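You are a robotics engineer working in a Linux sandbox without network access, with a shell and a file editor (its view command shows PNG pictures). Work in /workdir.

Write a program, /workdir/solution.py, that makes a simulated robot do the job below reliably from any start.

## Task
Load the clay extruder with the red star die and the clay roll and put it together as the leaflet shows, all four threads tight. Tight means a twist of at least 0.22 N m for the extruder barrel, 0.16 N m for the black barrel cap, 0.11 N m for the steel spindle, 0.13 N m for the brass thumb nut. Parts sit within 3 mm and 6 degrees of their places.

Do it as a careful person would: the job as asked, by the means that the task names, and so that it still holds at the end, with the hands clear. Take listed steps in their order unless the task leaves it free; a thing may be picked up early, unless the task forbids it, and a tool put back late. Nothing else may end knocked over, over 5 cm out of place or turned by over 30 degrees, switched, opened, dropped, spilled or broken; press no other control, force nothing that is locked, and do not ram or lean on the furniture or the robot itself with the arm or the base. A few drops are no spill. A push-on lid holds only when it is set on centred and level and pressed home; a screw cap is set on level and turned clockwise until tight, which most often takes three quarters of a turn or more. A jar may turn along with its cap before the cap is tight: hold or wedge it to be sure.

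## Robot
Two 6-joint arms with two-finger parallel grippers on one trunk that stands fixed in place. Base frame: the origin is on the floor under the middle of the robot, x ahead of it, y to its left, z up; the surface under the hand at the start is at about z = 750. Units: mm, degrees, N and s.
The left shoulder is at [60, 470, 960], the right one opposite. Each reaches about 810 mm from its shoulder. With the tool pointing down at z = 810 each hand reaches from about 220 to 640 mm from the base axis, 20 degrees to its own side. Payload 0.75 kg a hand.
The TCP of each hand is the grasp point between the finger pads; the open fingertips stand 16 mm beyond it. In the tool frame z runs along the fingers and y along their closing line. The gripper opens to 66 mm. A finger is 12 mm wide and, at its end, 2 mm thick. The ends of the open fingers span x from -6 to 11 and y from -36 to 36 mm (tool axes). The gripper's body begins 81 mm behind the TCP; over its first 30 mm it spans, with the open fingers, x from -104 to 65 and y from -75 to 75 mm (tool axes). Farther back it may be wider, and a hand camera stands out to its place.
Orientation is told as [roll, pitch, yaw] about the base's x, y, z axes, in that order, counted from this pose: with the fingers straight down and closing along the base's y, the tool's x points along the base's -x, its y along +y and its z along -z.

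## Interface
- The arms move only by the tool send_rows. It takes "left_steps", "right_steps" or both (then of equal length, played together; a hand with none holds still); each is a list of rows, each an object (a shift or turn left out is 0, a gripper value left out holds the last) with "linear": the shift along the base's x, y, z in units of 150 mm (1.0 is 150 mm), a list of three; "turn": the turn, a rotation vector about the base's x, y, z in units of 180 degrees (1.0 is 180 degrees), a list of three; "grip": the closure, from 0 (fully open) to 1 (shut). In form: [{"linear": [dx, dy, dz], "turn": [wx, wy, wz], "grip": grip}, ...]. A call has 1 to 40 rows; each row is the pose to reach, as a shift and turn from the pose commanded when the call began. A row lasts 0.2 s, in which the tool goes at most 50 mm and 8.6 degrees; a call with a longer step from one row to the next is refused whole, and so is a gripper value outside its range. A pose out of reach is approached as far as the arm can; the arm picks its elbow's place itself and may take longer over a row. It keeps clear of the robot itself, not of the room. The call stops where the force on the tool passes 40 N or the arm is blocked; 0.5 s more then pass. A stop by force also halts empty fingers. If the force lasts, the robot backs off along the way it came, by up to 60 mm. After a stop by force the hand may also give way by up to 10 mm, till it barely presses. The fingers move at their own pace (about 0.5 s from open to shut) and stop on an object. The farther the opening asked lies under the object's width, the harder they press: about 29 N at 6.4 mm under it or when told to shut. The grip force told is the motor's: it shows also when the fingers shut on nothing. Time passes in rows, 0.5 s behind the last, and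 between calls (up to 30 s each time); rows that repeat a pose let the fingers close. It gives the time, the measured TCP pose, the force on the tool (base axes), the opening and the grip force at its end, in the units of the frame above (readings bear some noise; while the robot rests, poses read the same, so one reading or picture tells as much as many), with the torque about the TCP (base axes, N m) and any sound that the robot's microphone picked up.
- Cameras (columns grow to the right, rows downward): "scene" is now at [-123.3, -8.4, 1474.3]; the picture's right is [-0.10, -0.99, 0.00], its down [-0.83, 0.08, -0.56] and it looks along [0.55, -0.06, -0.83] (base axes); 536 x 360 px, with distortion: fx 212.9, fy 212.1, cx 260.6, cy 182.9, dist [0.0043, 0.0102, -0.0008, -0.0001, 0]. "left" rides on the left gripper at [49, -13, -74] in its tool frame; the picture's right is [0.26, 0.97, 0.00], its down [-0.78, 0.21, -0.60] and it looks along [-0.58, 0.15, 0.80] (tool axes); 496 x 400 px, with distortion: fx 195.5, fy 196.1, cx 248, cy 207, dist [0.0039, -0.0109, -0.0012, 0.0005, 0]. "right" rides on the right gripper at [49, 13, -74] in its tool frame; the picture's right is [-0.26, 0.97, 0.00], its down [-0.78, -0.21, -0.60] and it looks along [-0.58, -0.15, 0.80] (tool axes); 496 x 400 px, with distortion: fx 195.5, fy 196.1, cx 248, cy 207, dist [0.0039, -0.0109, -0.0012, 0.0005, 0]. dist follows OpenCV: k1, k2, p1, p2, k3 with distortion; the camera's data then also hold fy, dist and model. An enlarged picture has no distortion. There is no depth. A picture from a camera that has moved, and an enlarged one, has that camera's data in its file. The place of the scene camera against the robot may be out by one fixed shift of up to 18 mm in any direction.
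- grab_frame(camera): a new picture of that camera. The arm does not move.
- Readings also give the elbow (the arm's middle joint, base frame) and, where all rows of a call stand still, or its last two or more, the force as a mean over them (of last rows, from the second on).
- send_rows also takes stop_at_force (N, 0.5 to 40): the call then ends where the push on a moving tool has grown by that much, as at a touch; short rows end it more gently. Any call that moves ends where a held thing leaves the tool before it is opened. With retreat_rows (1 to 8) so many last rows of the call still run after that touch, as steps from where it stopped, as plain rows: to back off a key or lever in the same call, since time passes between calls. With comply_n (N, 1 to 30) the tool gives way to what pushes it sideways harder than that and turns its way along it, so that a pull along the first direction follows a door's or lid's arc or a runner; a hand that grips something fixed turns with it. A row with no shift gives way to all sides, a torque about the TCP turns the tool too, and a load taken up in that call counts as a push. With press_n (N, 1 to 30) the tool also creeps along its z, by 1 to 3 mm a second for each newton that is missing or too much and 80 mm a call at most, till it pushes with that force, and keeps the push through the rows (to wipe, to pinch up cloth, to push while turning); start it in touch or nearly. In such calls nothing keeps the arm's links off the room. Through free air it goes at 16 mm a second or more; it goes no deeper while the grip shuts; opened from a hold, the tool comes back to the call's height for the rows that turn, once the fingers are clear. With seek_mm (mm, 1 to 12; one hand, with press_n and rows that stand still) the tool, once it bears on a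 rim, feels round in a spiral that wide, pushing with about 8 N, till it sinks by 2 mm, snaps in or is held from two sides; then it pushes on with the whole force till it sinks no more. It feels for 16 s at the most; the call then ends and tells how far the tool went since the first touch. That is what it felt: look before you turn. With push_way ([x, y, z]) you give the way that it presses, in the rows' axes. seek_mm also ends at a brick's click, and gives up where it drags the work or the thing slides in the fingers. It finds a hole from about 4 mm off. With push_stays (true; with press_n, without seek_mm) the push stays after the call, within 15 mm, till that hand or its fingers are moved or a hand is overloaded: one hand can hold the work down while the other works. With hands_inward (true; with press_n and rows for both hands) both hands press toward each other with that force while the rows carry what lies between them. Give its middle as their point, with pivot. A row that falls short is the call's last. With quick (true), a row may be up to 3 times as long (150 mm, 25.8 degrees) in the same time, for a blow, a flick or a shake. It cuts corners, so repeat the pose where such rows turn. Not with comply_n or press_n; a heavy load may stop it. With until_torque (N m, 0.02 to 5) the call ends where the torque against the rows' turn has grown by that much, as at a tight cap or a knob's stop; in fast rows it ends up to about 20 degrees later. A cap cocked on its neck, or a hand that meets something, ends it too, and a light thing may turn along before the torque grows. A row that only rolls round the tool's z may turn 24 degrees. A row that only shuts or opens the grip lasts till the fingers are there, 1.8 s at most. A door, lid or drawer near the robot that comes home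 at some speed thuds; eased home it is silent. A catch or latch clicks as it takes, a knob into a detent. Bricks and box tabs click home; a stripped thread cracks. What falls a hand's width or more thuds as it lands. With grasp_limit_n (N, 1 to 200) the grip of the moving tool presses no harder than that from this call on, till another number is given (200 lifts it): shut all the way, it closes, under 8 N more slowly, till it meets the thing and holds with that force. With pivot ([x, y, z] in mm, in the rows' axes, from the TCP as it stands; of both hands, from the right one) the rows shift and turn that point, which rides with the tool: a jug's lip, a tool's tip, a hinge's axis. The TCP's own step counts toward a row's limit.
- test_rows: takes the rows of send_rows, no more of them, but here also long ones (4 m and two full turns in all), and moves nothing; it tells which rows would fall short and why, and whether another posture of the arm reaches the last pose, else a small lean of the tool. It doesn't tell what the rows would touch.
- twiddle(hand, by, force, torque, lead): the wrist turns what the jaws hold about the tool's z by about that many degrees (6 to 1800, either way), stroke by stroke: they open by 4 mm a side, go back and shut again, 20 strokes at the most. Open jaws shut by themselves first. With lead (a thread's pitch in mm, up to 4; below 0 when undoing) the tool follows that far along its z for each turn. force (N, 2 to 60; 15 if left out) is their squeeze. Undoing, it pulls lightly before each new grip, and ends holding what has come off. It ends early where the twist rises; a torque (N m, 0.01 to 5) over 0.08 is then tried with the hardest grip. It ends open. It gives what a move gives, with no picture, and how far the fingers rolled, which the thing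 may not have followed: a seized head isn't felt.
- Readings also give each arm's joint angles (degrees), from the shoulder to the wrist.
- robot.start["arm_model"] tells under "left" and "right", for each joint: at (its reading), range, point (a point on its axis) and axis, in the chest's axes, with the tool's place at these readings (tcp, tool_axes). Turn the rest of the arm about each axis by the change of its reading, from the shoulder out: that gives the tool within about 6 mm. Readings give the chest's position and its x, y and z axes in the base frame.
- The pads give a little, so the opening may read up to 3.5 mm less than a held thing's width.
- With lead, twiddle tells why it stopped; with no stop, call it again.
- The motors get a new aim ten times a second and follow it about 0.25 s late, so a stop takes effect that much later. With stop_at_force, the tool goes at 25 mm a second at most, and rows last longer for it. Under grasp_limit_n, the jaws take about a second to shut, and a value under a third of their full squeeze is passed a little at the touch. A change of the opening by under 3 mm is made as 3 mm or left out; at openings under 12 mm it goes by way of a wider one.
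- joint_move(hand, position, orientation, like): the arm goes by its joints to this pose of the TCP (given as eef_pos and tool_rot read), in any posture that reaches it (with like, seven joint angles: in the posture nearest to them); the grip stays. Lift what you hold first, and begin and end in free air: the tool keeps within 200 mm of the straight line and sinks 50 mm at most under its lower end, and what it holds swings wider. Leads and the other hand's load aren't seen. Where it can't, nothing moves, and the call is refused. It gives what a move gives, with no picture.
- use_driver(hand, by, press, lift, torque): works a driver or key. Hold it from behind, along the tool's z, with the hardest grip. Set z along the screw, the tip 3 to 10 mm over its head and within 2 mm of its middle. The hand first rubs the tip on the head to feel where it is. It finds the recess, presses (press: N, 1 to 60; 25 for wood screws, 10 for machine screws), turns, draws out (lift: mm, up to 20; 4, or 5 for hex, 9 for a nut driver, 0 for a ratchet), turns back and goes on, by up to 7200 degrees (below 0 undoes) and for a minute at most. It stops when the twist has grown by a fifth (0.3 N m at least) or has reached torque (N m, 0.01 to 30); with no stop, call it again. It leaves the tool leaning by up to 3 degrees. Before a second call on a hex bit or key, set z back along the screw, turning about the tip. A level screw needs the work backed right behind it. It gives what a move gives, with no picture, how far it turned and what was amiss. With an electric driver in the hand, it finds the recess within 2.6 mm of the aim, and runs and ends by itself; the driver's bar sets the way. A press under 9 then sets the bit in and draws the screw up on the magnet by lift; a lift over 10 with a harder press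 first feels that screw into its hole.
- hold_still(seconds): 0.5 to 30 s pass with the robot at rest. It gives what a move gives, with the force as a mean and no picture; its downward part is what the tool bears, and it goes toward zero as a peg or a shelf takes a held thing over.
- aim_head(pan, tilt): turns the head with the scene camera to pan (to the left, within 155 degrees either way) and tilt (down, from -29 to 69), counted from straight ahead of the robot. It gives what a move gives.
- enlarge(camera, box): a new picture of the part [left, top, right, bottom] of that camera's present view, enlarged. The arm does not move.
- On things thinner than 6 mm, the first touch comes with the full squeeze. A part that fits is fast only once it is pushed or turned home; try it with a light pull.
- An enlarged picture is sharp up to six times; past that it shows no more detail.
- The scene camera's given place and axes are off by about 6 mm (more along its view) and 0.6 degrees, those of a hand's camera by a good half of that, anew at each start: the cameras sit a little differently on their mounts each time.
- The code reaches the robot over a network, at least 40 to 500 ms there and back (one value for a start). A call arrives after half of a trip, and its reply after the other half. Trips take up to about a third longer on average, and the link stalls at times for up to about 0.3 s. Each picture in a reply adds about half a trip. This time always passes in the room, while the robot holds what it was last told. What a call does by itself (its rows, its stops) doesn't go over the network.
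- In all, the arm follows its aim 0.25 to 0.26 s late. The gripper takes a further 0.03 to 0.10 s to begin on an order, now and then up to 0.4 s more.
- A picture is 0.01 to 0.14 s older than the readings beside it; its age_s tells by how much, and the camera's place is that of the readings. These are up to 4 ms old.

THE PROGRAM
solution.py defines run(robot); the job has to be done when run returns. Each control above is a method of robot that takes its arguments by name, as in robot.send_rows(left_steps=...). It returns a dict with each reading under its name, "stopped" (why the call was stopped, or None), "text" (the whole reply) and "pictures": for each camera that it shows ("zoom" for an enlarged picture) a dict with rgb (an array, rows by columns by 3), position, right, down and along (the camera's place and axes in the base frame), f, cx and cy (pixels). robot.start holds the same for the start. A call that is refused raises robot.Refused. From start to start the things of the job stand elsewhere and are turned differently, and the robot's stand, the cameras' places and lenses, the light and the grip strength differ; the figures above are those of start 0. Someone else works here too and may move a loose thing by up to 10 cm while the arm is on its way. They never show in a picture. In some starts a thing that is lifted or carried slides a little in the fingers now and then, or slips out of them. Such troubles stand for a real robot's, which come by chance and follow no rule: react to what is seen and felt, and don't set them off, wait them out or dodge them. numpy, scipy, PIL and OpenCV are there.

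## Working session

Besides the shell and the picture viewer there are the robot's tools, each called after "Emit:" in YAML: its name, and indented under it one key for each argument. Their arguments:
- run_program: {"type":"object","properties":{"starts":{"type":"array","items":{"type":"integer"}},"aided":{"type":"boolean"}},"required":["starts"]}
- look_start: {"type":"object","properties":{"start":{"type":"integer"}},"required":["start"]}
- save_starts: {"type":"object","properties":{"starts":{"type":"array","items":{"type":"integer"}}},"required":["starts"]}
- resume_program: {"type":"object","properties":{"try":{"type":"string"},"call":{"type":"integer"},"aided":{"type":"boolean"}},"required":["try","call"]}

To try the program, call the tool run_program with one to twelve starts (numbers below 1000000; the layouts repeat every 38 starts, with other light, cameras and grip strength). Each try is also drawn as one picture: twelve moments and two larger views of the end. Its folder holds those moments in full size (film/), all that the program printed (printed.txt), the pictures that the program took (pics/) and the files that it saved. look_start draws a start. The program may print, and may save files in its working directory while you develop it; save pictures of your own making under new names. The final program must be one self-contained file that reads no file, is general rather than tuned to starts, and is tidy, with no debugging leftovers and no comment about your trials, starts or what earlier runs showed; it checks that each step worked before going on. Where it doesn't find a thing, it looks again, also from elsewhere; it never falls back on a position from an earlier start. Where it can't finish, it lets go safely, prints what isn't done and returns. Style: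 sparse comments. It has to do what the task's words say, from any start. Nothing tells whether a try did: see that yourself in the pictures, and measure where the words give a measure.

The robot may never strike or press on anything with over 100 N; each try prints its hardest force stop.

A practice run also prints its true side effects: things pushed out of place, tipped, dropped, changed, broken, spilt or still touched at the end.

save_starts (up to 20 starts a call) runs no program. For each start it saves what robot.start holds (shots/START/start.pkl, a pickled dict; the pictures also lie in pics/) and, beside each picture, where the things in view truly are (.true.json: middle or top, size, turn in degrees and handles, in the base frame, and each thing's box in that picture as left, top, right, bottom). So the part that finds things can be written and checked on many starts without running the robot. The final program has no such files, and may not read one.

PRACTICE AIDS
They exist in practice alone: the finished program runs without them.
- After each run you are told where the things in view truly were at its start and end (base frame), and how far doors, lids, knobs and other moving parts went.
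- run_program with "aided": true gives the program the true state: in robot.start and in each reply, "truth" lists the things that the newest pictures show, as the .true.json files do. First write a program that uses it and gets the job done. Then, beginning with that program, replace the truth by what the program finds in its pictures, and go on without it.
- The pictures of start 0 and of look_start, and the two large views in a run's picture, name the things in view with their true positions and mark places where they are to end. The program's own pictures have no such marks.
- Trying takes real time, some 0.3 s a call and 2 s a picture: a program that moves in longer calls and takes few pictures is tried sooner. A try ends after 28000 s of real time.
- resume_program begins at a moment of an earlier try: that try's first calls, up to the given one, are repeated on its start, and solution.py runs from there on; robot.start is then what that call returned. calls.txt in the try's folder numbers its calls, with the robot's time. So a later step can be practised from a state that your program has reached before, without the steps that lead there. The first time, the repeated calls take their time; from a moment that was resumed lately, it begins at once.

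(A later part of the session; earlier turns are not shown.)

```bash
cd /workdir; ls runs/069_start381/pics | grep -c png; ls runs/069_start381/pics | grep scene.png | head -100 | tr '\n' ' '; wc -l runs/069_start381/calls.txt; head -5 runs/069_start381/calls.txt | cut -c1-300
```

```text
408
000_scene.png 004_scene.png 960 runs/069_start381/calls.txt
1 1.8 s joint_move
2 3.4 s joint_move
3 4.5 s aim_head
4 4.6 s grab_frame
5 5.0 s enlarge
```

```bash
cd /workdir; awk '$2>135 && $2<235' runs/069_start381/calls.txt | cut -c1-120 | tr '\n' ';'; echo; ls runs/069_start381/pics | grep png | sed -n 55,125p | tr '\n' ' '; ls runs/069_start381/film; cat dev/mont.py
```

```text
105 135.3 s hold_still;106 135.4 s enlarge;107 138.9 s joint_move;108 139.8 s joint_move;109 141.0 s hold_still;110 141.1 s enlarge;111 142.1 s joint_move;112 143.2 s hold_still;113 144.3 s hold_still;114 144.4 s enlarge;115 145.6 s send_rows;116 146.6 s send_rows;117 147.6 s send_rows;118 148.8 s send_rows;119 149.9 s send_rows;120 150.9 s send_rows;121 152.0 s hold_still;122 152.1 s enlarge;123 153.3 s send_rows;124 154.3 s send_rows;125 156.7 s send_rows;126 158.8 s joint_move;127 158.9 s enlarge;128 159.0 s enlarge;129 159.1 s enlarge;130 159.3 s enlarge;131 159.4 s enlarge;132 159.6 s enlarge;133 159.7 s enlarge;134 159.9 s enlarge;135 162.8 s enlarge;136 163.1 s enlarge;137 163.2 s enlarge;138 163.3 s enlarge;139 163.5 s enlarge;140 163.7 s enlarge;141 163.8 s enlarge;142 163.9 s enlarge;143 164.1 s enlarge;144 167.3 s send_rows;145 169.2 s joint_move;146 170.3 s hold_still;147 170.4 s enlarge;148 171.9 s send_rows;149 172.9 s send_rows;150 174.1 s send_rows;151 175.0 s send_rows;152 176.1 s send_rows;153 177.3 s send_rows;154 179.5 s send_rows;155 180.6 s hold_still;156 181.7 s hold_still;157 181.8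 s enlarge;158 184.6 s joint_move;159 185.6 s hold_still;160 186.6 s send_rows;161 187.8 s send_rows;162 190.3 s send_rows;163 192.1 s joint_move;164 192.2 s enlarge;165 192.4 s enlarge;166 192.5 s enlarge;167 192.7 s enlarge;168 192.8 s enlarge;169 192.9 s enlarge;170 193.1 s enlarge;171 193.2 s enlarge;172 199.4 s enlarge;173 199.5 s enlarge;174 199.7 s enlarge;175 199.8 s enlarge;176 199.9 s enlarge;177 200.1 s enlarge;178 200.2 s enlarge;179 200.3 s enlarge;180 208.6 s send_rows;181 210.8 s joint_move;182 211.9 s hold_still;183 211.9 s enlarge;184 213.7 s send_rows;185 214.7 s send_rows;186 216.0 s send_rows;187 217.0 s send_rows;188 218.2 s send_rows;189 220.5 s send_rows;190 221.6 s hold_still;191 222.7 s hold_still;192 222.8 s enlarge;193 224.2 s joint_move;194 225.4 s joint_move;195 226.5 s hold_still;196 226.6 s enlarge;197 227.9 s hold_still;198 228.0 s enlarge;199 229.5 s send_rows;200 231.2 s send_rows;201 232.2 s send_rows;202 233.4 s send_rows;
1019_zoom.png 1020_zoom.png 1021_zoom.png 1022_zoom.png 1023_zoom.png 1024_zoom.png 1025_zoom.png 1026_zoom.png 1027_zoom.png 1028_zoom.png 1029_zoom.png 102_right.png 105_zoom.png 106_zoom.png 107_zoom.png 108_zoom.png 109_zoom.png 110_zoom.png 111_zoom.png 112_zoom.png 117_zoom.png 126_zoom.png 131_zoom.png 135_zoom.png 144_zoom.png 150_zoom.png 151_zoom.png 152_zoom.png 153_zoom.png 154_zoom.png 155_zoom.png 156_zoom.png 157_zoom.png 158_zoom.png 159_zoom.png 160_zoom.png 161_zoom.png 162_zoom.png 163_zoom.png 164_zoom.png 165_zoom.png 166_zoom.png 171_zoom.png 182_zoom.png 191_zoom.png 192_zoom.png 193_zoom.png 194_zoom.png 195_zoom.png 196_zoom.png 197_zoom.png 198_zoom.png 199_zoom.png 201_zoom.png 202_zoom.png 203_zoom.png 204_zoom.png 205_zoom.png 206_zoom.png 207_zoom.png 212_zoom.png 222_zoom.png 226_zoom.png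 228_zoom.png 236_zoom.png 237_zoom.png 238_zoom.png 239_zoom.png 240_zoom.png 241_zoom.png 242_zoom.png 00_0s.png
01_50s.png
02_87s.png
03_141s.png
04_223s.png
05_314s.png
06_493s.png
07_650s.png
08_810s.png
09_998s.png
10_1172s.png
11_1408s.png
import sys
from PIL import Image, ImageDraw
def mont(fs,out='/tmp/m1.png',cols=3,scale=1.0,labels=None):
    ims=[Image.open(f).convert('RGB') if isinstance(f,str) else Image.fromarray(f) for f in fs]
    w=int(max(i.size[0] for i in ims)*scale); h=int(max(i.size[1] for i in ims)*scale)
    rows=(len(ims)+cols-1)//cols
    W=Image.new('RGB',(w*min(cols,len(ims)),h*rows))
    for k,im in enumerate(ims):
        if scale!=1: im=im.resize((int(im.size[0]*scale),int(im.size[1]*scale)),Image.LANCZOS)
        W.paste(im,((k%cols)*w,(k//cols)*h))
        t=labels[k] if labels else (fs[k].split('/')[-1][:-4] if isinstance(fs[k],str) else str(k))
        ImageDraw.Draw(W).text(((k%cols)*w+3,(k//cols)*h+2),str(t),fill=(0,255,255))
    W.save(out)
if __name__=='__main__':
    mont(sys.argv[3:],cols=int(sys.argv[1]),scale=float(sys.argv[2]))
```

```bash
cd /workdir; cat dev/src/40_parts.py; cat dev/src/50_room.py
```

```text
# ---------------------------------------------------------------- the parts, each with z up as assembled

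class Grip:
    """The fingers close along the part's y, on its point (x, 0, height), and their tips reach beyond that point."""

    def __init__(self, width, height, reach, pitch, x=0.0, cost=0.0, frame=np.eye(4), play=16):
        self.width, self.pitch, self.cost = width, pitch, cost
        self.opening = min(Arm.OPEN, width + play)
        self.kind = None
        self.tool = (frame @ shift(x, 0, height) @ spin(1, pitch) @ TOOL_DOWN
                     @ shift(-2.5 * abs(np.sin(np.radians(pitch))), 0, reach - FINGER_TIP))

    def measured(self, tool, place):
        """This grip as it has come out."""
        grip = copy.copy(self)
        grip.tool = inv(place) @ tool
        return grip

    def slip(self, other):
        """How far the part moves from this grip to the other."""
        corners = self.kind.shape.corners
        return norm(carry(self.tool @ inv(other.tool), corners) - corners).max()

    def fits(self, width):
        return abs(width - self.width + 1.2) < 2.8


class Kind:
    """A part. Rests are the tilts at which it lies, shaky ones those at which it may land after a fall.

    Spare grips serve only to move it to a handier spot."""

    def __init__(self, name, shape, colour, rests, grips=(), spare=(), period=0, squeeze=200.0, shaky=()):
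        self.name, self.shape, self.colour = name, shape, colour
        self.grips, self.spare = [*grips, *spare], spare
        self.period, self.squeeze = period, squeeze
        self.rests = [self.resting(tilt) for tilt in (*rests, *shaky)]
        self.firm_rests = self.rests[:len(rests)]
        self.turns = spin(2, np.arange(0, 360, period or 15))
        for grip in self.grips:
            grip.kind = self

    def lyings(self, spot, rests):
        """Poses with the middle at that spot, turned every way."""
        turns = [spin(2, yaw) @ rest for rest in rests for yaw in (
            [0] if self.upright(rest) else np.arange(0, self.period or 360, 6))]
        return [pose(spot - carry(T, self.shape.middle)) @ T for T in turns]

    def distance(self, A, B):
        return norm(carry(A, self.shape.middle) - carry(B, self.shape.middle))

    def upright(self, T):
        """Whether this is a round thing that stands on an end."""
        return abs(T[2, 2]) > 0.99 and not self.period

    def resting(self, tilt):
        T = spin(1, tilt) @ pose(-self.shape.middle)
        return shift(z=-carry(T, self.shape.corners)[:, 2].min()) @ T


def grips(width, height, reach, pitches, cost=0.0, x=0.0, best=0):
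    """A fan of grips; leaning ones sit higher, so that the fingertips stay level."""
    return [Grip(width, height + 3 * abs(np.sin(np.radians(2 * pitch))), reach, pitch, x,
                 cost + abs(abs(pitch) - best) / 30) for pitch in pitches]


def from_below(width, height):
    """Grips on a part that is upside down; the leaning ones can lay it on its side."""
    return [Grip(width, height, 5, pitch, cost=3) for pitch in (132, -141, 180)]


FINGER_TIP = 16.0
FROM_ABOVE = (0, -15, 15, -28, 28, -40, -52)
LEANING = (-28, -40, -52)
ACROSS = (-90, 90, -75, 75, -60, 60, -105, 105, -120, 120)
SLANTING = (-45, 45, -135, 135)

STAND = Kind("stand", Shape(
    [(20, 62, 74), (7, 12, 52, 49), (7, 12, 52, -49)],
    [(-79.6, 79.6, -60, 60, 0, 12), (-59.7, 59.7, -28, 28, 52, 62), (28, 34, -40.5, 40.5, 12, 17),
     (-34, -28, -40.5, 40.5, 12, 17), (-34, 34, 40.5, 46, 12, 19.5)],
    [circle(11.7, 74), circle(10.2, 72.5)], 2), "green", [0], period=360)
DIE = Kind("red star die", Shape([(18.6, 8, 18), (9.6, 0, 8)]), "red", [0, 180, 90, 42],
           grips(37, 14, 5, FROM_ABOVE), grips(37, 13, 7, ACROSS, 2, best=90) + from_below(37, 10))
BARREL = Kind("barrel", Shape([(26, 0, 26), (18, 26, 92)], marks=[circle(20.9, 0), circle(14.7, 92)]), "grey",
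              [97, 0, 180], grips(36, 50, 10, ACROSS, best=80) + grips(36, 72, 10, ACROSS, 0.7, best=80)
              + grips(36, 78, 10, FROM_ABOVE, 0.5) + grips(36, 66, 5, SLANTING + (-90, 90), 3, best=90))
CLAY = Kind("clay roll", Shape([(13.9, 2, 54), (12, 0, 56)], marks=[circle(12, 0), circle(12, 56)], rims=False),
            "clay", [0, 90], grips(28, 48, 6, FROM_ABOVE) + grips(28, 38, 8, ACROSS, 1, best=75), squeeze=4.0)
PISTON = Kind("piston", Shape([(14.5, 0, 12), (7, 12, 24)]), "brass", [0, 90, 112, 180],
              grips(14, 19, 5, (0, -15, 15, 28)) + grips(14, 19.5, 5, LEANING, x=2.5),
              grips(29, 7, 7, ACROSS, 2, best=90) + grips(29, 5, 7, LEANING, 2, best=90) + from_below(29, 5))
CAP = Kind("barrel cap", Shape([(23.9, 0, 33), (10.9, 33, 40)], [], [circle(6.8, 40), circle(18.8, 0)], 0.8), "black",
           [0, 90, 180], grips(48, 22, 9, FROM_ABOVE) + grips(48, 18, 10, ACROSS, 2, best=90), from_below(48, 18))
SPINDLE = Kind("spindle", Shape([(4.5, 0, 37), (14.9, 37, 49), (5.6, 49, 59), (2.9, 59, 72)]), "grey", [90, -90],
               grips(30, 43, 8, ACROSS + SLANTING, best=75),
               grips(30, 43, 8, (-38, 38, -142, 142), 2, best=75)
               + grips(9, 27, 6, (-90, 90, -65, 65, -115, 115), 7, best=90)
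               + [Grip(12, 12, 3, 0, cost=2, frame=shift(z=43) @ spin(0, side), play=30) for side in (-90, 90)],
               shaky=(117.5, 74.5))
HANDLE = Kind("handle bar", Shape([], [(-55, 55, -11, 11, 0, 12.3)], [rectangle(-5.4, 5.4, -5.4, 5.4, 12.3)], 1.2),
              "orange", [0], [grip for pitches, cost, x in (
                  ((0, -15, 15, 28, 34), 0, 0), ((-28,), 1, 0), ((28, 34), 1.5, -18), ((34,), 3, -32), ((-40,), 4, -18),
                  ((-40, -52), 6, -32), ((-52,), 9, -42)) for grip in grips(22, 7, 5, pitches, cost, x)], period=180)
NUT = Kind("thumb nut", Shape([(13.2, 0, 13)], marks=[circle(3.3, 13), circle(4.5, 0)]), "brass", [0, 90, 180],
           grips(27, 7.5, 5, FROM_ABOVE), grips(27, 6.5, 7, ACROSS, 2, best=90) + from_below(27, 4))
SLIDE = Kind("catch slide", Shape([], [(-55.2, 55.2, -27, 27, 0, 16.3)], [rectangle(-51.2, 51.2, -23, 23, 16)], 2.4),
             "white", [0], [grip for pitches, cost in (((-28, -40), 0), ((-46,), 1), ((-52,), 4))
                            for grip in grips(54, 10.5, 5, pitches, cost, -46)],
             grips(54, 9, 5, FROM_ABOVE), period=180)
BLUE_DIE = Kind("blue die", DIE.shape, "blue", [0])
YELLOW_DIE = Kind("yellow die", DIE.shape, "yellow", [0])
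BLADES = grips(0, 0, 0, FROM_ABOVE)
BRIDGE = Solid([STAND.shape.pieces[k] for k in (0, 1, 2, 4)])
SQUARE_CORNERS, SQUARE_EDGES = tapered_square((4.9, 49), (4.9, 58), (3.1, 60.6))
SQUARE = detail(Solid([SQUARE_CORNERS, drum_corners(2.9, 59, 72)]),
                Shape([], [(-5, 5, -5, 5, 49, 61)], SQUARE_EDGES, rims=False))
LOOKALIKES = {PISTON: NUT, NUT: PISTON}
LOOSE = (SLIDE, HANDLE, BLUE_DIE, YELLOW_DIE, DIE, CLAY, CAP, BARREL, NUT, PISTON, SPINDLE)


# ---------------------------------------------------------------- what is in the way

def loft(near, far):
    """Corners between two rectangles, each (x0, x1, y0, y1, z)."""
    return np.array([[(x, y, r[4]) for x in r[:2] for y in r[2:4]] for r in (near, far)], float).reshape(8, 3)


def lattice(corners, step):
    """Points over the faces of a loft."""
    box = corners.reshape(2, 2, 2, 3)
    counts = [int(norm(np.diff(box, axis=k)).max() / step) + 2 for k in range(3)]
    t = np.stack(np.meshgrid(*(np.linspace(0, 1, n) for n in counts)), -1).reshape(-1, 3)
    t = t[((t == 0) | (t == 1)).any(1)]
    a, b, c = (np.c_[1 - t[:, k], t[:, k]] for k in range(3))
    return np.einsum("ni,nj,nk,ijkd->nd", a, b, c, box)


FINGER_CUTS = (-3.5, 8.5, 0, 2, 16), (-11, 19, 1.5, 13, -30), (-13, 27, 4, 24, -42), (-19, 40, 7, 25, -81)
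FINGER_LOFTS = [loft(near, far) for near, far in zip(FINGER_CUTS, FINGER_CUTS[1:])]
BODY_LOFTS = [loft((-30, 35, -75, 75, -81), (-30, 35, -75, 75, -125)),
              loft((-106, -30, -32, 32, -81), (-114, -30, -34, 34, -155)),
              loft((35, 66, -35, 35, -66), (35, 70, -35, 35, -115)),
              loft((-40, 40, -42, 42, -125), (-35, 35, -35, 35, -235))]
FINGERS = [Solid([corners * [1, side, 1] for corners in FINGER_LOFTS]) for side in (1, -1)]
BODY = Solid(BODY_LOFTS)
FINGER_POINTS = np.concatenate([lattice(corners, step) for corners, step in zip(FINGER_LOFTS, (9, 20, 22))])
BODY_POINTS = np.concatenate([lattice(corners, 30) for corners in BODY_LOFTS])
FOREARM_SOLID = Solid([block_corners(-32, 32, -32, 32, -30, FOREARM)])
PLATFORM = Solid([block_corners(-360, 126, -700, 700, -360, -123)])
BOARD_SOCKET = Solid([drum_corners(13, 0, 16)])
LEAFLET_FOOT = Shape([], [(0, 2, -210, 210, 0, 45)],
                     [segment((0, y, 0), end) for y in (-210, 210) for end in ((0, 0, 0), (0, y, 70))], rims=False)
LEAFLET = Solid([loft((-12, 200, -218, 218, 0), (118, 200, -218, 218, 272))])


def finger_screens(tool, width):
    return [(finger, tool @ shift(y=side * width / 2)) for finger, side in zip(FINGERS, (1, -1))]


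def hand_points(width):
    """Points over the gripper in the tool frame, and the room that each needs."""
    finger = FINGER_POINTS + [0, width / 2, 0]
    points = np.r_[finger, finger * [1, -1, 1], BODY_POINTS]
    return points, np.minimum(0.08 * (FINGER_TIP - points[:, 2]), 10)


class Room:
    """The furniture and the places of the things."""

    def __init__(self, frame, arms):
        self.frame, self.arms = frame, arms
        self.ground = [(Solid([block_corners(-200, 900, -900, 900, -90, TABLE_Z - BOARD_Z)]), frame),
                       (Solid([block_corners(-160, 160, -400, 400, -20, 0)]), frame)]
        self.fixed = [(BOARD_SOCKET, frame @ shift(100, -260))]
        self.places = {}

    def terraces(self):
        """The raised flats on which things can lie, each the pose of its top and its half sizes."""
        stand = [(self.places[STAND] @ shift(z=12), (77, 57))] if STAND in self.places else []
        return [(self.frame, BOARD_HALF)] + stand

    def clearance(self, shape, T, moves=np.zeros((1, 3))):
        """How high a thing hovers after each of the moves."""
        points = carry(T, np.r_[shape.edges[::2, :3], shape.corners]) + moves[:, None]
        floor = np.full(points.shape[:2], TABLE_Z)
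        for top, half in self.terraces():
            floor[(np.abs(carry(inv(top), points)[..., :2]) < half).all(-1)] = top[2, 3]
        return (points[..., 2] - floor).min(1)

    def edge_near(self, point, within):
        """A pose on the nearest edge of a terrace with its x toward the drop, if an edge is that near."""
        nearest = (within, None)
        for top, half in self.terraces():
            local = carry(inv(top), point)[:2]
            beyond = np.abs(local) - half
            outward = np.sign(local) * np.eye(2)[beyond.argmax()]
            edge = top @ shift(*(local - beyond.max() * outward)) @ spin(2, heading(outward))
            nearest = min(nearest, (abs(beyond.max()), edge), key=first)
        return nearest[1]

    def tipped(self, poses, spot, within, tilts):
        """These poses tipped over an edge near the spot."""
        edge = self.edge_near(spot, within)
        return [] if edge is None else [nudged(T, turn=edge[:3, 1] * tilt, about=spot) for T in poses for tilt in tilts]

    def things(self, but=()):
        return [(kind.shape, T) for kind, T in self.places.items() if kind not in but]

    def obstacles(self, arm, but=(), parked=False):
        left, right = (carry(each.base(), shoulder(each.side)) for each in self.arms)
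        platform = pose((left + right) / 2, (0, 0, heading(left - right) - 90))
        solids = self.ground + self.fixed + self.things(but) + [(PLATFORM, platform)]
        for other in self.arms:
            if other is not arm and not parked:
                solids += finger_screens(other.tool, other.width) + [(BODY, other.tool)]
                solids.append((FOREARM_SOLID, other.base() @ links(other.side, other.joints)[1]))
        return solids

    @staticmethod
    def gaps(points, needs, solids, most=30.0):
        """The least room to spare for each set of points."""
        spare = np.full(points.shape[:-1], most)
        for solid, T in solids:
            local = carry(inv(T), points)
            near = ((local > solid.corners.min(0) - most) & (local < solid.corners.max(0) + most)).all(-1)
            if near.any():
                spare[near] = np.minimum(spare[near], solid.gap(local[near]))
        return (spare - needs).min(-1)

    def arm_gaps(self, arm, q, width, solids, load=None):
        _, elbow, wrist, tool = (arm.base() @ T for T in links(arm.side, np.atleast_2d(q)))
        points, needs = hand_points(width)
        if load is not None:
            points, needs = np.r_[points, load], np.r_[needs, np.zeros(len(load))]
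        points = np.einsum("nij,pj->npi", tool[:, :3, :3], points) + tool[:, None, :3, 3]
        forearm = np.stack([wrist[:, :3, 3] * (1 - t) + elbow[:, :3, 3] * t for t in (0.2, 0.4, 0.6)], 1)
        return np.minimum(self.gaps(points, needs, solids), self.gaps(forearm, 30.0, solids, 60.0))

    def passable(self, arm, a, b, ends, margin):
        """Whether the arm can swing from a to b; it may pass closer to things near the ends of its whole way."""
        q = np.r_[ends, np.linspace(a, b, int(np.max(np.abs(b - a) / [1.5, 1.5, 1.5, 4, 4, 7])) + 2)]
        gaps, where = self.arm_gaps(arm, q, arm.width, self.obstacles(arm), arm.load()), forward(arm.side, q)[:, :3, 3]
        wanted = np.minimum(*(gaps[k] - 1.5 + margin / 140 * norm(where - where[k]) for k in (0, 1)))
        return (gaps >= np.minimum(wanted, margin)).all()

    def route(self, arm, goal):
        """Postures by which the arm gets there without touching anything."""
        ends = np.array([arm.joints, goal])
        if self.passable(arm, *ends, ends, 14):
            return [goal]
        stops = np.array([q for end in (*ends, ends.mean(0)) for q in self.postures_above(arm, end)])
        wrists_kept = [np.c_[stops[:, :3], np.tile(end[3:], (len(stops), 1))] for end in ends]
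        stops = np.concatenate([stops, arm.trail[-6:], *wrists_kept])
        stops = np.r_[ends, np.unique(stops[within_limits(stops) & (np.abs(stops[:, 4]) > 5)], axis=0)]
        gaps = self.arm_gaps(arm, stops, arm.width, self.obstacles(arm), arm.load())
        for margin in (14, 6):
            free = stops[gaps >= min(gaps[:2].min(), margin)]
            way = shortest_way(np.abs(free[:, None] - free) @ [3, 3, 3, 1, 1, 0.5] + 40,
                               lambda a, b: self.passable(arm, free[a], free[b], ends, margin))
            if way:
                return free[way]
        raise Trouble(f"no free way for the {arm.name} arm")

    @staticmethod
    def postures_above(arm, q):
        tool = arm.tool_at(q)
        back = unit((shoulder(arm.side) - tool[:3, 3]) * [1, 1, 0])
        for lift in (8, 18, 32):
            yield q - [0, lift, 0, 0, 0, 0]
        for up, away, aside in ((50, 0, 0), (50, 60, 0), (120, 30, 0), (130, 130, 0), (230, 80, 0),
                                (40, 40, 80), (40, 40, -80)):
            yield arm.posture_near(nudged(tool, up * UP + away * back + aside * np.cross(UP, back)), q)
        yield np.r_[q[0], arm.home[1:]]


def shortest_way(lengths, passable):
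    """The nodes that lead from node 0 to node 1; an edge is tested only when it is needed."""
    checked = set()
    for _ in range(500):
        distances, nexts = dijkstra(lengths, indices=1, return_predecessors=True)
        if np.isinf(distances[0]):
            break
        way = [0]
        while way[-1] != 1:
            way.append(nexts[way[-1]])
        for a, b in zip(way, way[1:]):
            if (a, b) not in checked and not passable(a, b):
                lengths[a, b] = lengths[b, a] = np.inf
                break
            checked.add((a, b))
        else:
            return way[1:]
    return None


def within_limits(q, margin=3.0):
    with np.errstate(invalid="ignore"):
        return ((q > JOINT_LOW + margin) & (q < JOINT_HIGH - margin)).all(-1)
```

```bash
cd /workdir/runs/069_start381/pics; python3 ../../../dev/mont.py 5 0.45 150_zoom.png 151_zoom.png 152_zoom.png 153_zoom.png 154_zoom.png 155_zoom.png 159_zoom.png 160_zoom.png 161_zoom.png 166_zoom.png 171_zoom.png 182_zoom.png 191_zoom.png 192_zoom.png 193_zoom.png 194_zoom.png 195_zoom.png 196_zoom.png 197_zoom.png 212_zoom.png; python3 -c "
from PIL import Image; print(Image.open('/tmp/m1.png').size)"
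```

```text
(1205, 708)
```

View /tmp/m1.png

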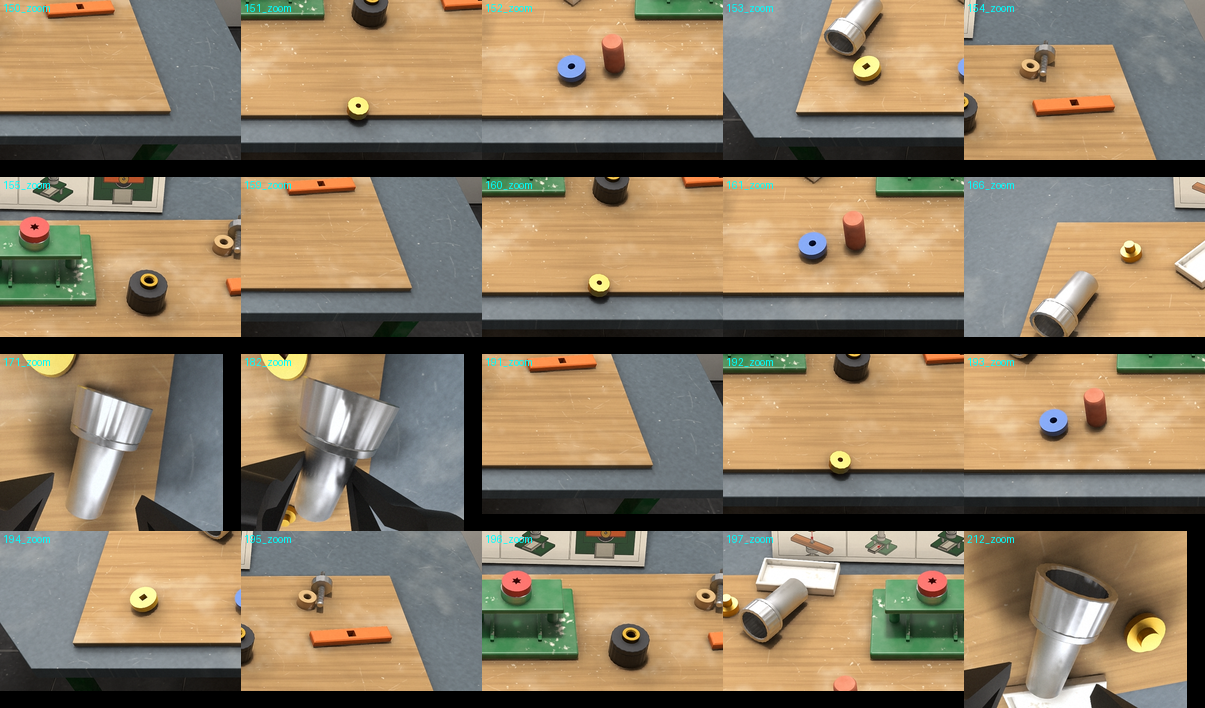

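```bash
cd /workdir; ls -t dev/*.py | head -60 | tr '\n' ' '
```

```text
dev/final_v16.py dev/t20.py dev/t22.py dev/t21.py dev/ksim2.py dev/ksim.py dev/t16.py dev/t19.py dev/t18.py dev/t17.py dev/bench.py dev/lk.py dev/t15.py dev/dev.py dev/sq.py dev/low.py dev/rls.py dev/rl.py dev/sup.py dev/mkb.py dev/dims.py dev/build.py dev/ed.py dev/hooks.py dev/crops.py dev/lib.py dev/sim.py dev/t14.py dev/t13.py dev/t12.py dev/exp3.py dev/t11.py dev/exp2.py dev/t10.py dev/det.py dev/ds.py dev/t9.py dev/exp.py dev/meas.py dev/t8.py dev/dv.py dev/t7.py dev/t6.py dev/t5.py dev/an4.py dev/t4.py dev/t3.py dev/fit0.py dev/loc0.py dev/ortho0.py dev/t2.py dev/kin.py dev/mont.py dev/t1.py dev/base0.py 
```

```bash
cd /workdir; cat dev/src/10_robot.py; cat dev/build.py; cat dev/t15.py; cat dev/hooks.py
```

```text
# ---------------------------------------------------------------- robot

class Link:
    """Passes calls to the robot and keeps the newest readings."""

    def __init__(self, robot):
        self.robot = robot
        self.state = dict(robot.start)

    def call(self, name, **arguments):
        try:
            reply = getattr(self.robot, name)(**arguments)
        except self.robot.Refused as refusal:
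            raise Trouble(f"{name} was refused: {refusal}") from refusal
        self.state.update(reply)
        return reply

    def shoot(self, camera, box=None):
        if box is None:
            return self.call("grab_frame", camera=camera)["pictures"][camera]
        return self.call("enlarge", camera=camera, box=[int(v) for v in box])["pictures"]["zoom"]


class View:
    """A picture with its lens and its place."""

    def __init__(self, shot):
        self.rgb = np.ascontiguousarray(shot["rgb"][..., :3])
        self.size = np.array(self.rgb.shape[1::-1])
        self.focal = np.array([shot["f"], shot.get("fy", shot["f"])], float)
        self.centre = np.array([shot["cx"], shot["cy"]], float)
        self.dist = shot.get("dist")
        u, _, v = np.linalg.svd(np.stack([shot["right"], shot["down"], shot["along"]], 1))
        self.told = pose(shot["position"])
        self.told[:3, :3] = u @ v
        self.pose = self.told

    @property
    def eye(self):
        return self.pose[:3, 3]

    def project(self, points):
        d = (np.asarray(points, float) - self.eye) @ self.pose[:3, :3]
        xy = d[..., :2] / np.maximum(d[..., 2:], 1e-3)
        if self.dist is not None:
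            k1, k2, p1, p2, k3 = self.dist
            x, y = np.moveaxis(np.clip(xy, -3, 3), -1, 0)
            r = x * x + y * y
            gain = r * (k1 + r * (k2 + r * k3))
            bent = np.stack([x * gain + 2 * p1 * x * y + p2 * (r + 2 * x * x),
                             y * gain + 2 * p2 * x * y + p1 * (r + 2 * y * y)], -1)
            xy = xy + bent * (r < 4)[..., None]
        return xy * self.focal + self.centre

    def ray(self, uv):
        """The way that a pixel looks, leaving distortion aside."""
        return self.pose[:3, :3] @ np.r_[(uv - self.centre) / self.focal, 1]

    def margin(self, uv):
        return np.minimum(uv, self.size - 1 - uv).min(-1)

    def sample(self, uv, image=None):
        grid = np.clip(uv, -9, 9999).astype(np.float32)
        image = self.rgb if image is None else image
        return cv2.remap(image, grid[..., 0], grid[..., 1], cv2.INTER_LINEAR, borderMode=cv2.BORDER_REPLICATE)


class Camera:
    """Wide and enlarged pictures of one camera."""

    def __init__(self, link, name):
        self.link, self.name = link, name
        self.lens = View(link.robot.start["pictures"][name])

    def wide(self):
        self.lens = View(self.link.shoot(self.name))
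        self.lens.pose = self.camera_now()
        return copy.copy(self.lens)

    def close_up(self, points, most=6.0):
        """An enlarged picture that takes in these points, or None if they are out of view."""
        self.lens.pose = self.camera_now()
        uv, size = self.lens.project(points), self.lens.size
        low, high = np.clip(uv.min(0), 0, size), np.clip(uv.max(0), 0, size)
        if (high - low).min() < 2:
            return None
        half = size / 2 * np.clip(((high - low) / size).max(), 1 / most, 0.8)
        middle = np.clip((low + high) / 2, half, size - half)
        view = View(self.link.shoot(self.name, np.r_[middle - half, middle + half]))
        view.pose = self.camera_now()
        return view


class Head(Camera):
    def __init__(self, link):
        super().__init__(link, "scene")
        self.correction = np.eye(4)

    def camera_now(self):
        return self.correction @ self.lens.told


class Arm(Camera):
    """One arm with its camera. Poses and joint angles are true ones: the readings plus fitted errors."""

    LEAST_STEP = np.array([0.04, 0.06, 0.08, 0.03, 0.03, 0.1])
    FRICTION = np.array([0.25, 0.27, 0.17, 0.08, 0.08, 0.15])
    ERROR_SPREAD = np.array([2, 1, 1, 4, 4, 4, 0.4, 0.4, 0.4, 4, 4, 4, 12, 12, 5, 0.8])
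    OPEN = 66.0
    IDLE_TORQUE = 0.18  # what the joints' friction reads as while the hand turns clockwise

    def __init__(self, link, name):
        super().__init__(link, name)
        self.side = 1 if name == "left" else -1
        self.mount = inv(self.told_pose()) @ self.lens.told
        self.errors = np.zeros(16)
        self.sightings = []
        self.slack, self.bias = np.zeros(6), np.zeros(6)
        self.aim = self.told_pose()
        self.held = None
        self.home = inverse(self.side, shift(300, 470 * self.side, 1040) @ TOOL_DOWN)[0]
        self.trail = [self.home]

    def reading(self, what):
        return np.array(self.link.state[f"{self.name}_{what}"], float)

    def told_pose(self):
        T = pose(self.reading("eef_pos"))
        T[:3, :3] = Rotation.from_euler("xyz", self.reading("tool_rot"), degrees=True).as_matrix()
        return T @ TOOL_DOWN

    def told_joints(self):
        near = np.delete(self.reading("joint angles"), 2)
        q = nearest_posture(self.side, self.told_pose(), near)
        return near if np.isnan(q).any() else q

    @property
    def joints(self):
        return self.told_joints() + self.errors[:6]

    @property
    def tool(self):
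        return self.tool_at(self.joints)

    @property
    def width(self):
        return float(self.reading("gripper_width"))

    @property
    def parked(self):
        return np.abs(self.joints - self.home).max() < 8

    @property
    def carried(self):
        """The pose of what the hand holds."""
        return self.tool @ inv(self.held.tool)

    def load(self):
        """Points of what the hand holds, in the tool frame."""
        if self.held is None:
            return None
        shape = self.held.kind.shape
        return carry(inv(self.held.tool), np.r_[shape.corners, shape.edges[::4, :3]])

    def base(self, errors=None):
        errors = self.errors if errors is None else errors
        return nudged(np.eye(4), errors[12:15], (0, 0, errors[15]), about=shoulder(self.side))

    def tool_at(self, q):
        return self.base() @ forward(self.side, q)

    def postures(self, T):
        return inverse(self.side, inv(self.base()) @ T)

    def posture_near(self, T, near):
        return nearest_posture(self.side, inv(self.base()) @ T, near)

    def camera_at(self, told_joints, errors):
        tool = self.base(errors) @ forward(self.side, told_joints + errors[:6])
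        return tool @ nudged(self.mount, errors[9:12], errors[6:9])

    def camera_now(self):
        return self.camera_at(self.told_joints(), self.errors)

    def learn(self, seen, weight):
        """Fits joint offsets, camera mount and base shift to the places where the camera found itself."""
        self.sightings.append((self.told_joints(), seen, weight))
        joints, places, weights = (np.array(column) for column in zip(*self.sightings))

        def misfit(errors):
            T = self.camera_at(joints, errors)
            turn = Rotation.from_matrix(places[:, :3, :3] @ T[:, :3, :3].transpose(0, 2, 1))
            gap = np.c_[turn.as_rotvec(degrees=True), places[:, :3, 3] - T[:, :3, 3]]
            return np.r_[np.einsum("nij,nj->ni", weights, gap).ravel(), errors / self.ERROR_SPREAD]

        self.errors = least_squares(misfit, self.errors, loss="soft_l1", f_scale=2.0).x

    def command(self, told, slack):
        """The joint commands under which the arm rests there, each joint led by its friction."""
        sag = droop(self.side, told)
        return told - sag + (self.FRICTION + 0.37 * np.abs(sag)) * slack + self.bias

    def strain(self):
        """How far each joint's command lies beyond the one that would just hold it where it is."""
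        told = self.told_joints()
        return np.nan_to_num(nearest_posture(self.side, self.aim, told) - self.command(told, self.slack))

    def follow(self, path, **options):
        """Plays joint waypoints; a plain number among them is an opening for the fingers."""
        at, slack, last = self.told_joints(), np.zeros(6), self.aim
        rows = []
        for q in path:
            if np.isscalar(q):
                rows += [(last, {"grip": float(np.clip(1 - q / self.OPEN, 0, 1))})] * 2
                continue
            q = q - self.errors[:6]
            moves = np.abs(q - at) > self.LEAST_STEP
            slack, at = np.where(moves, np.sign(q - at), slack), np.where(moves, q, at)
            T = forward(self.side, self.command(at, slack))
            gap, turn = T[:3, 3] - last[:3, 3], turn_between(last, T)
            count = int(max(norm(gap) / 45, norm(turn) / 8.4)) + 1
            rows += [(nudged(last, gap * k / count, turn * k / count), {}) for k in range(1, count + 1)]
            last, self.slack = T, slack
        for batch in np.array_split(np.arange(len(rows)), (len(rows) + 39) // 40):
            origin, self.aim = self.aim, rows[batch[-1]][0]
            steps = [{"linear": list((T - origin)[:3, 3] / 150), "turn": list(turn_between(origin, T) / 180), **grip}
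                     for T, grip in (rows[k] for k in batch)]
            self.check(self.link.call("send_rows", **{f"{self.name}_steps": steps}, **options))

    def check(self, reply):
        if reply["stopped"]:
            self.aim, self.slack = forward(self.side, self.command(self.told_joints(), 0)), np.zeros(6)
            raise Trouble(f"the {self.name} arm: {reply['stopped']}")

    def relax(self):
        """Stops pushing on whatever the hand touches."""
        self.follow([self.joints] * 2)

    def line_path(self, T, q, step, about=None):
        """Joint waypoints that carry a point of the tool straight to where pose T puts it."""
        here = self.tool_at(q)
        about = np.zeros(3) if about is None else about
        start = carry(here, about)
        gap, turn = carry(T, about) - start, turn_between(here, T)
        count = int(np.ceil(max(norm(gap) / step, norm(turn) / 5, 1)))
        path = []
        for part in np.arange(1, count + 1) / count:
            q = self.posture_near(nudged(here, gap * part, turn * part, start), q)
            if np.isnan(q).any():
                raise Trouble(f"the {self.name} arm cannot reach that far")
            path.append(q)
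        return path

    def line(self, T, step=20.0):
        self.follow(self.line_path(T, self.joints, step))

    def trace(self, poses):
        """Goes through poses close to the present one, a row for each."""
        self.follow([self.line_path(T, self.joints, 99)[-1] for T in poses])

    def settle(self, T, within, tip=(0, 0, 0), upright=0.2):
        """Brings a point of the tool to its place by as few joints as will do; the height counts less."""
        scale = np.diag([1, 1, upright])
        for _ in range(5):
            q = self.joints

            def gap(joints):
                now = self.tool_at(joints)
                return np.r_[scale @ (carry(T, tip) - carry(now, tip)), 0.7 * turn_between(now, T)]

            left = gap(q)
            if norm(left) < within:
                break
            J = np.array([left - gap(q + 0.1 * d) for d in np.eye(6)]).T / 0.1
            for free in ([3, 4, 5], [0, 3, 4, 5], [0, 2, 3, 4, 5], [0, 1, 2, 3, 4, 5]):
                A = J[:, free]
                step = np.zeros(6)
                step[free] = np.linalg.solve(A.T @ A + 0.01 * np.eye(len(free)), A.T @ left)
                if norm(left - J @ step) < 0.7 * within:
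                    break
            count = int(np.ceil(max(norm(left[:3]) / 15, norm(left[3:]) / 3)))
            path = [q + step * k / count for k in range(1, count + 1)]
            self.follow(path + path[-1:])
            note("   settle", left[:3], step, self.joints - q, self.bias)
            self.bias = np.clip(self.bias + 0.3 * self.strain() * np.abs(self.slack), -0.8, 0.8)
        return norm(scale @ (carry(T, tip) - carry(self.tool, tip)))

    def swing(self, q, halvings=4):
        """Goes to a posture by the joints, in pieces if need be."""
        start, told = self.told_joints(), q - self.errors[:6]
        where = forward(self.side, np.linspace(start, told, 13))[:, :3, 3]
        bulge = norm(where - np.linspace(where[0], where[-1], 13)).max()
        if not halvings or (bulge < 170 and where[:, 2].min() > where[[0, -1], 2].min() - 35):
            slack = np.where(np.abs(told - start) > 0.5, np.sign(told - start), 0)
            self.bias *= 0.7
            T = forward(self.side, self.command(told, slack)) @ TOOL_DOWN
            try:
                reply = self.link.call(
                    "joint_move", hand=self.name, position=list(T[:3, 3]), like=list(np.insert(told, 2, 0.0)),
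                    orientation=list(Rotation.from_matrix(T[:3, :3]).as_euler("xyz", degrees=True)))
            except Trouble:
                if not halvings:
                    raise
            else:
                self.slack, self.aim = slack, T @ TOOL_DOWN
                return self.check(reply)
        between = (self.joints + q) / 2
        between[4] = np.copysign(max(abs(between[4]), 8), between[4])
        self.swing(between, halvings - 1)
        self.swing(q, halvings - 1)

    def grip(self, width, **options):
        self.follow([width], **options)

    def rest(self, seconds=0.5):
        self.check(self.link.call("hold_still", seconds=seconds))
import sys,glob,os,re
d=os.path.dirname(os.path.abspath(__file__))
src=''.join(open(f).read() for f in sorted(glob.glob(d+'/src/*.py')))
if sys.argv[1:]==['--final']:
    src=re.sub(r'(?m)^ *note\(.*\n','',src); assert 'note(' not in src and 'truth' not in src
else:
    src+=''.join('\n'+open(d+'/'+f).read() for f in sys.argv[1:])
compile(src,'solution.py','exec')
open(d+'/../solution.py','w').write(src)
import traceback
_note=note
def note(*a):
    if a[0]=='TROUBLE': a=a+('/'.join(f"{f.name}" for f in traceback.extract_tb(a[1].__traceback__)[2:]),type(a[1]).__name__)
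    _note(*a)
_init,_finish,_ready=Job.__init__,Job.finish,Job.get_ready
def _i(self,robot): JOB[0]=self; _init(self,robot)
def _f(self,step):
    note('absent',step.kind,self.seen_in_place(step)[0])
    _finish(self,step); save(self,step.kind.name.split()[-1])
def _g(self): _ready(self); save(self,'start')
Job.__init__,Job.finish,Job.get_ready=_i,_f,_g
_run=run
def run(robot):
    _run(robot); h=JOB[0]; note('END',*[truth(h,s.kind) for s in STEPS])
import pickle, time, os
np.set_printoptions(precision=2,suppress=True,linewidth=200)
_LOG=open('log.txt','w')
def log(*a):
    print(*[round(x,2) if isinstance(x,float) else x for x in a],file=_LOG,flush=True)
_call=Link.call
def _c(self,name,**k):
    self.count=getattr(self,'count',0)+1
    r=_call(self,name,**k)
    if 'truth' in r:
        self.truth=getattr(self,'truth',{t['name']:t for t in self.robot.start.get('truth',[])}); self.truth.update({t['name']:t for t in r['truth']})
    if r.get('stopped') or name in('twiddle',): log('   #',self.count,name,'stopped:',r.get('stopped'))
    extra=[l for l in r['text'].split('\n') if not l.startswith(('left_','right_','chest','head','time_s','taken')) and 'times;' not in l and 'stops so far' not in l and not l.startswith('stopped') and 'joints allow' not in l]
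    if extra: log('   #',self.count,name,extra)
    return r
Link.call=_c
def _gs(self):
    d=dict(self.__dict__); d.pop('robot'); d['state']={k:v for k,v in d['state'].items() if k!='pictures'}; return d
Link.__getstate__=_gs
class _P(pickle.Pickler):
    def persistent_id(self,o):
        if isinstance(o,(Kind,Solid)): return next((n for n,v in globals().items() if v is o and n.isupper()),None)
        return o.__name__ if isinstance(o,type) and globals().get(o.__name__) is o else None
    def reducer_override(self,o):
        t=type(o)
        if not isinstance(o,(type,tuple)) and globals().get(t.__name__) is t and t.__module__==__name__:
            st=o.__getstate__(); return (object.__new__,(t,),st)
        return NotImplemented
def dump(o,n):
    with open(n,'wb') as f: _P(f).dump(o)
def load(n):
    u=type('U',(pickle.Unpickler,),{'persistent_load':lambda s,i:globals()[i]})(open(n,'rb')); return u.load()
def resume(robot,f):
    st=load(f); link=st[0]; link.robot=robot; link.state.update(robot.start); link.count=getattr(link,'count',0)
    return st
def truth_pose(link,board,name):
    b=link.truth['extruder ware board']; t=link.truth[name]
    W=board.frame@inv(pose([b['centre'][0],b['centre'][1],760],(0,0,b['yaw']+90)))
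    return W@pose(t['centre'],(0,0,t['yaw']))
def overlay(view,items,scale=1,screens=()):
    im=cv2.resize(view.rgb,None,fx=scale,fy=scale,interpolation=cv2.INTER_CUBIC)
    for k,(shape,T) in enumerate(items):
        uv=drawn(shape,T,view,screens)[1]
        for p in (uv+.5)*scale-.5: cv2.circle(im,(int(p[0]*16),int(p[1]*16)),18,[(0,255,255),(255,0,255),(0,255,0)][k%3],-1,cv2.LINE_AA,4)
    return im
```

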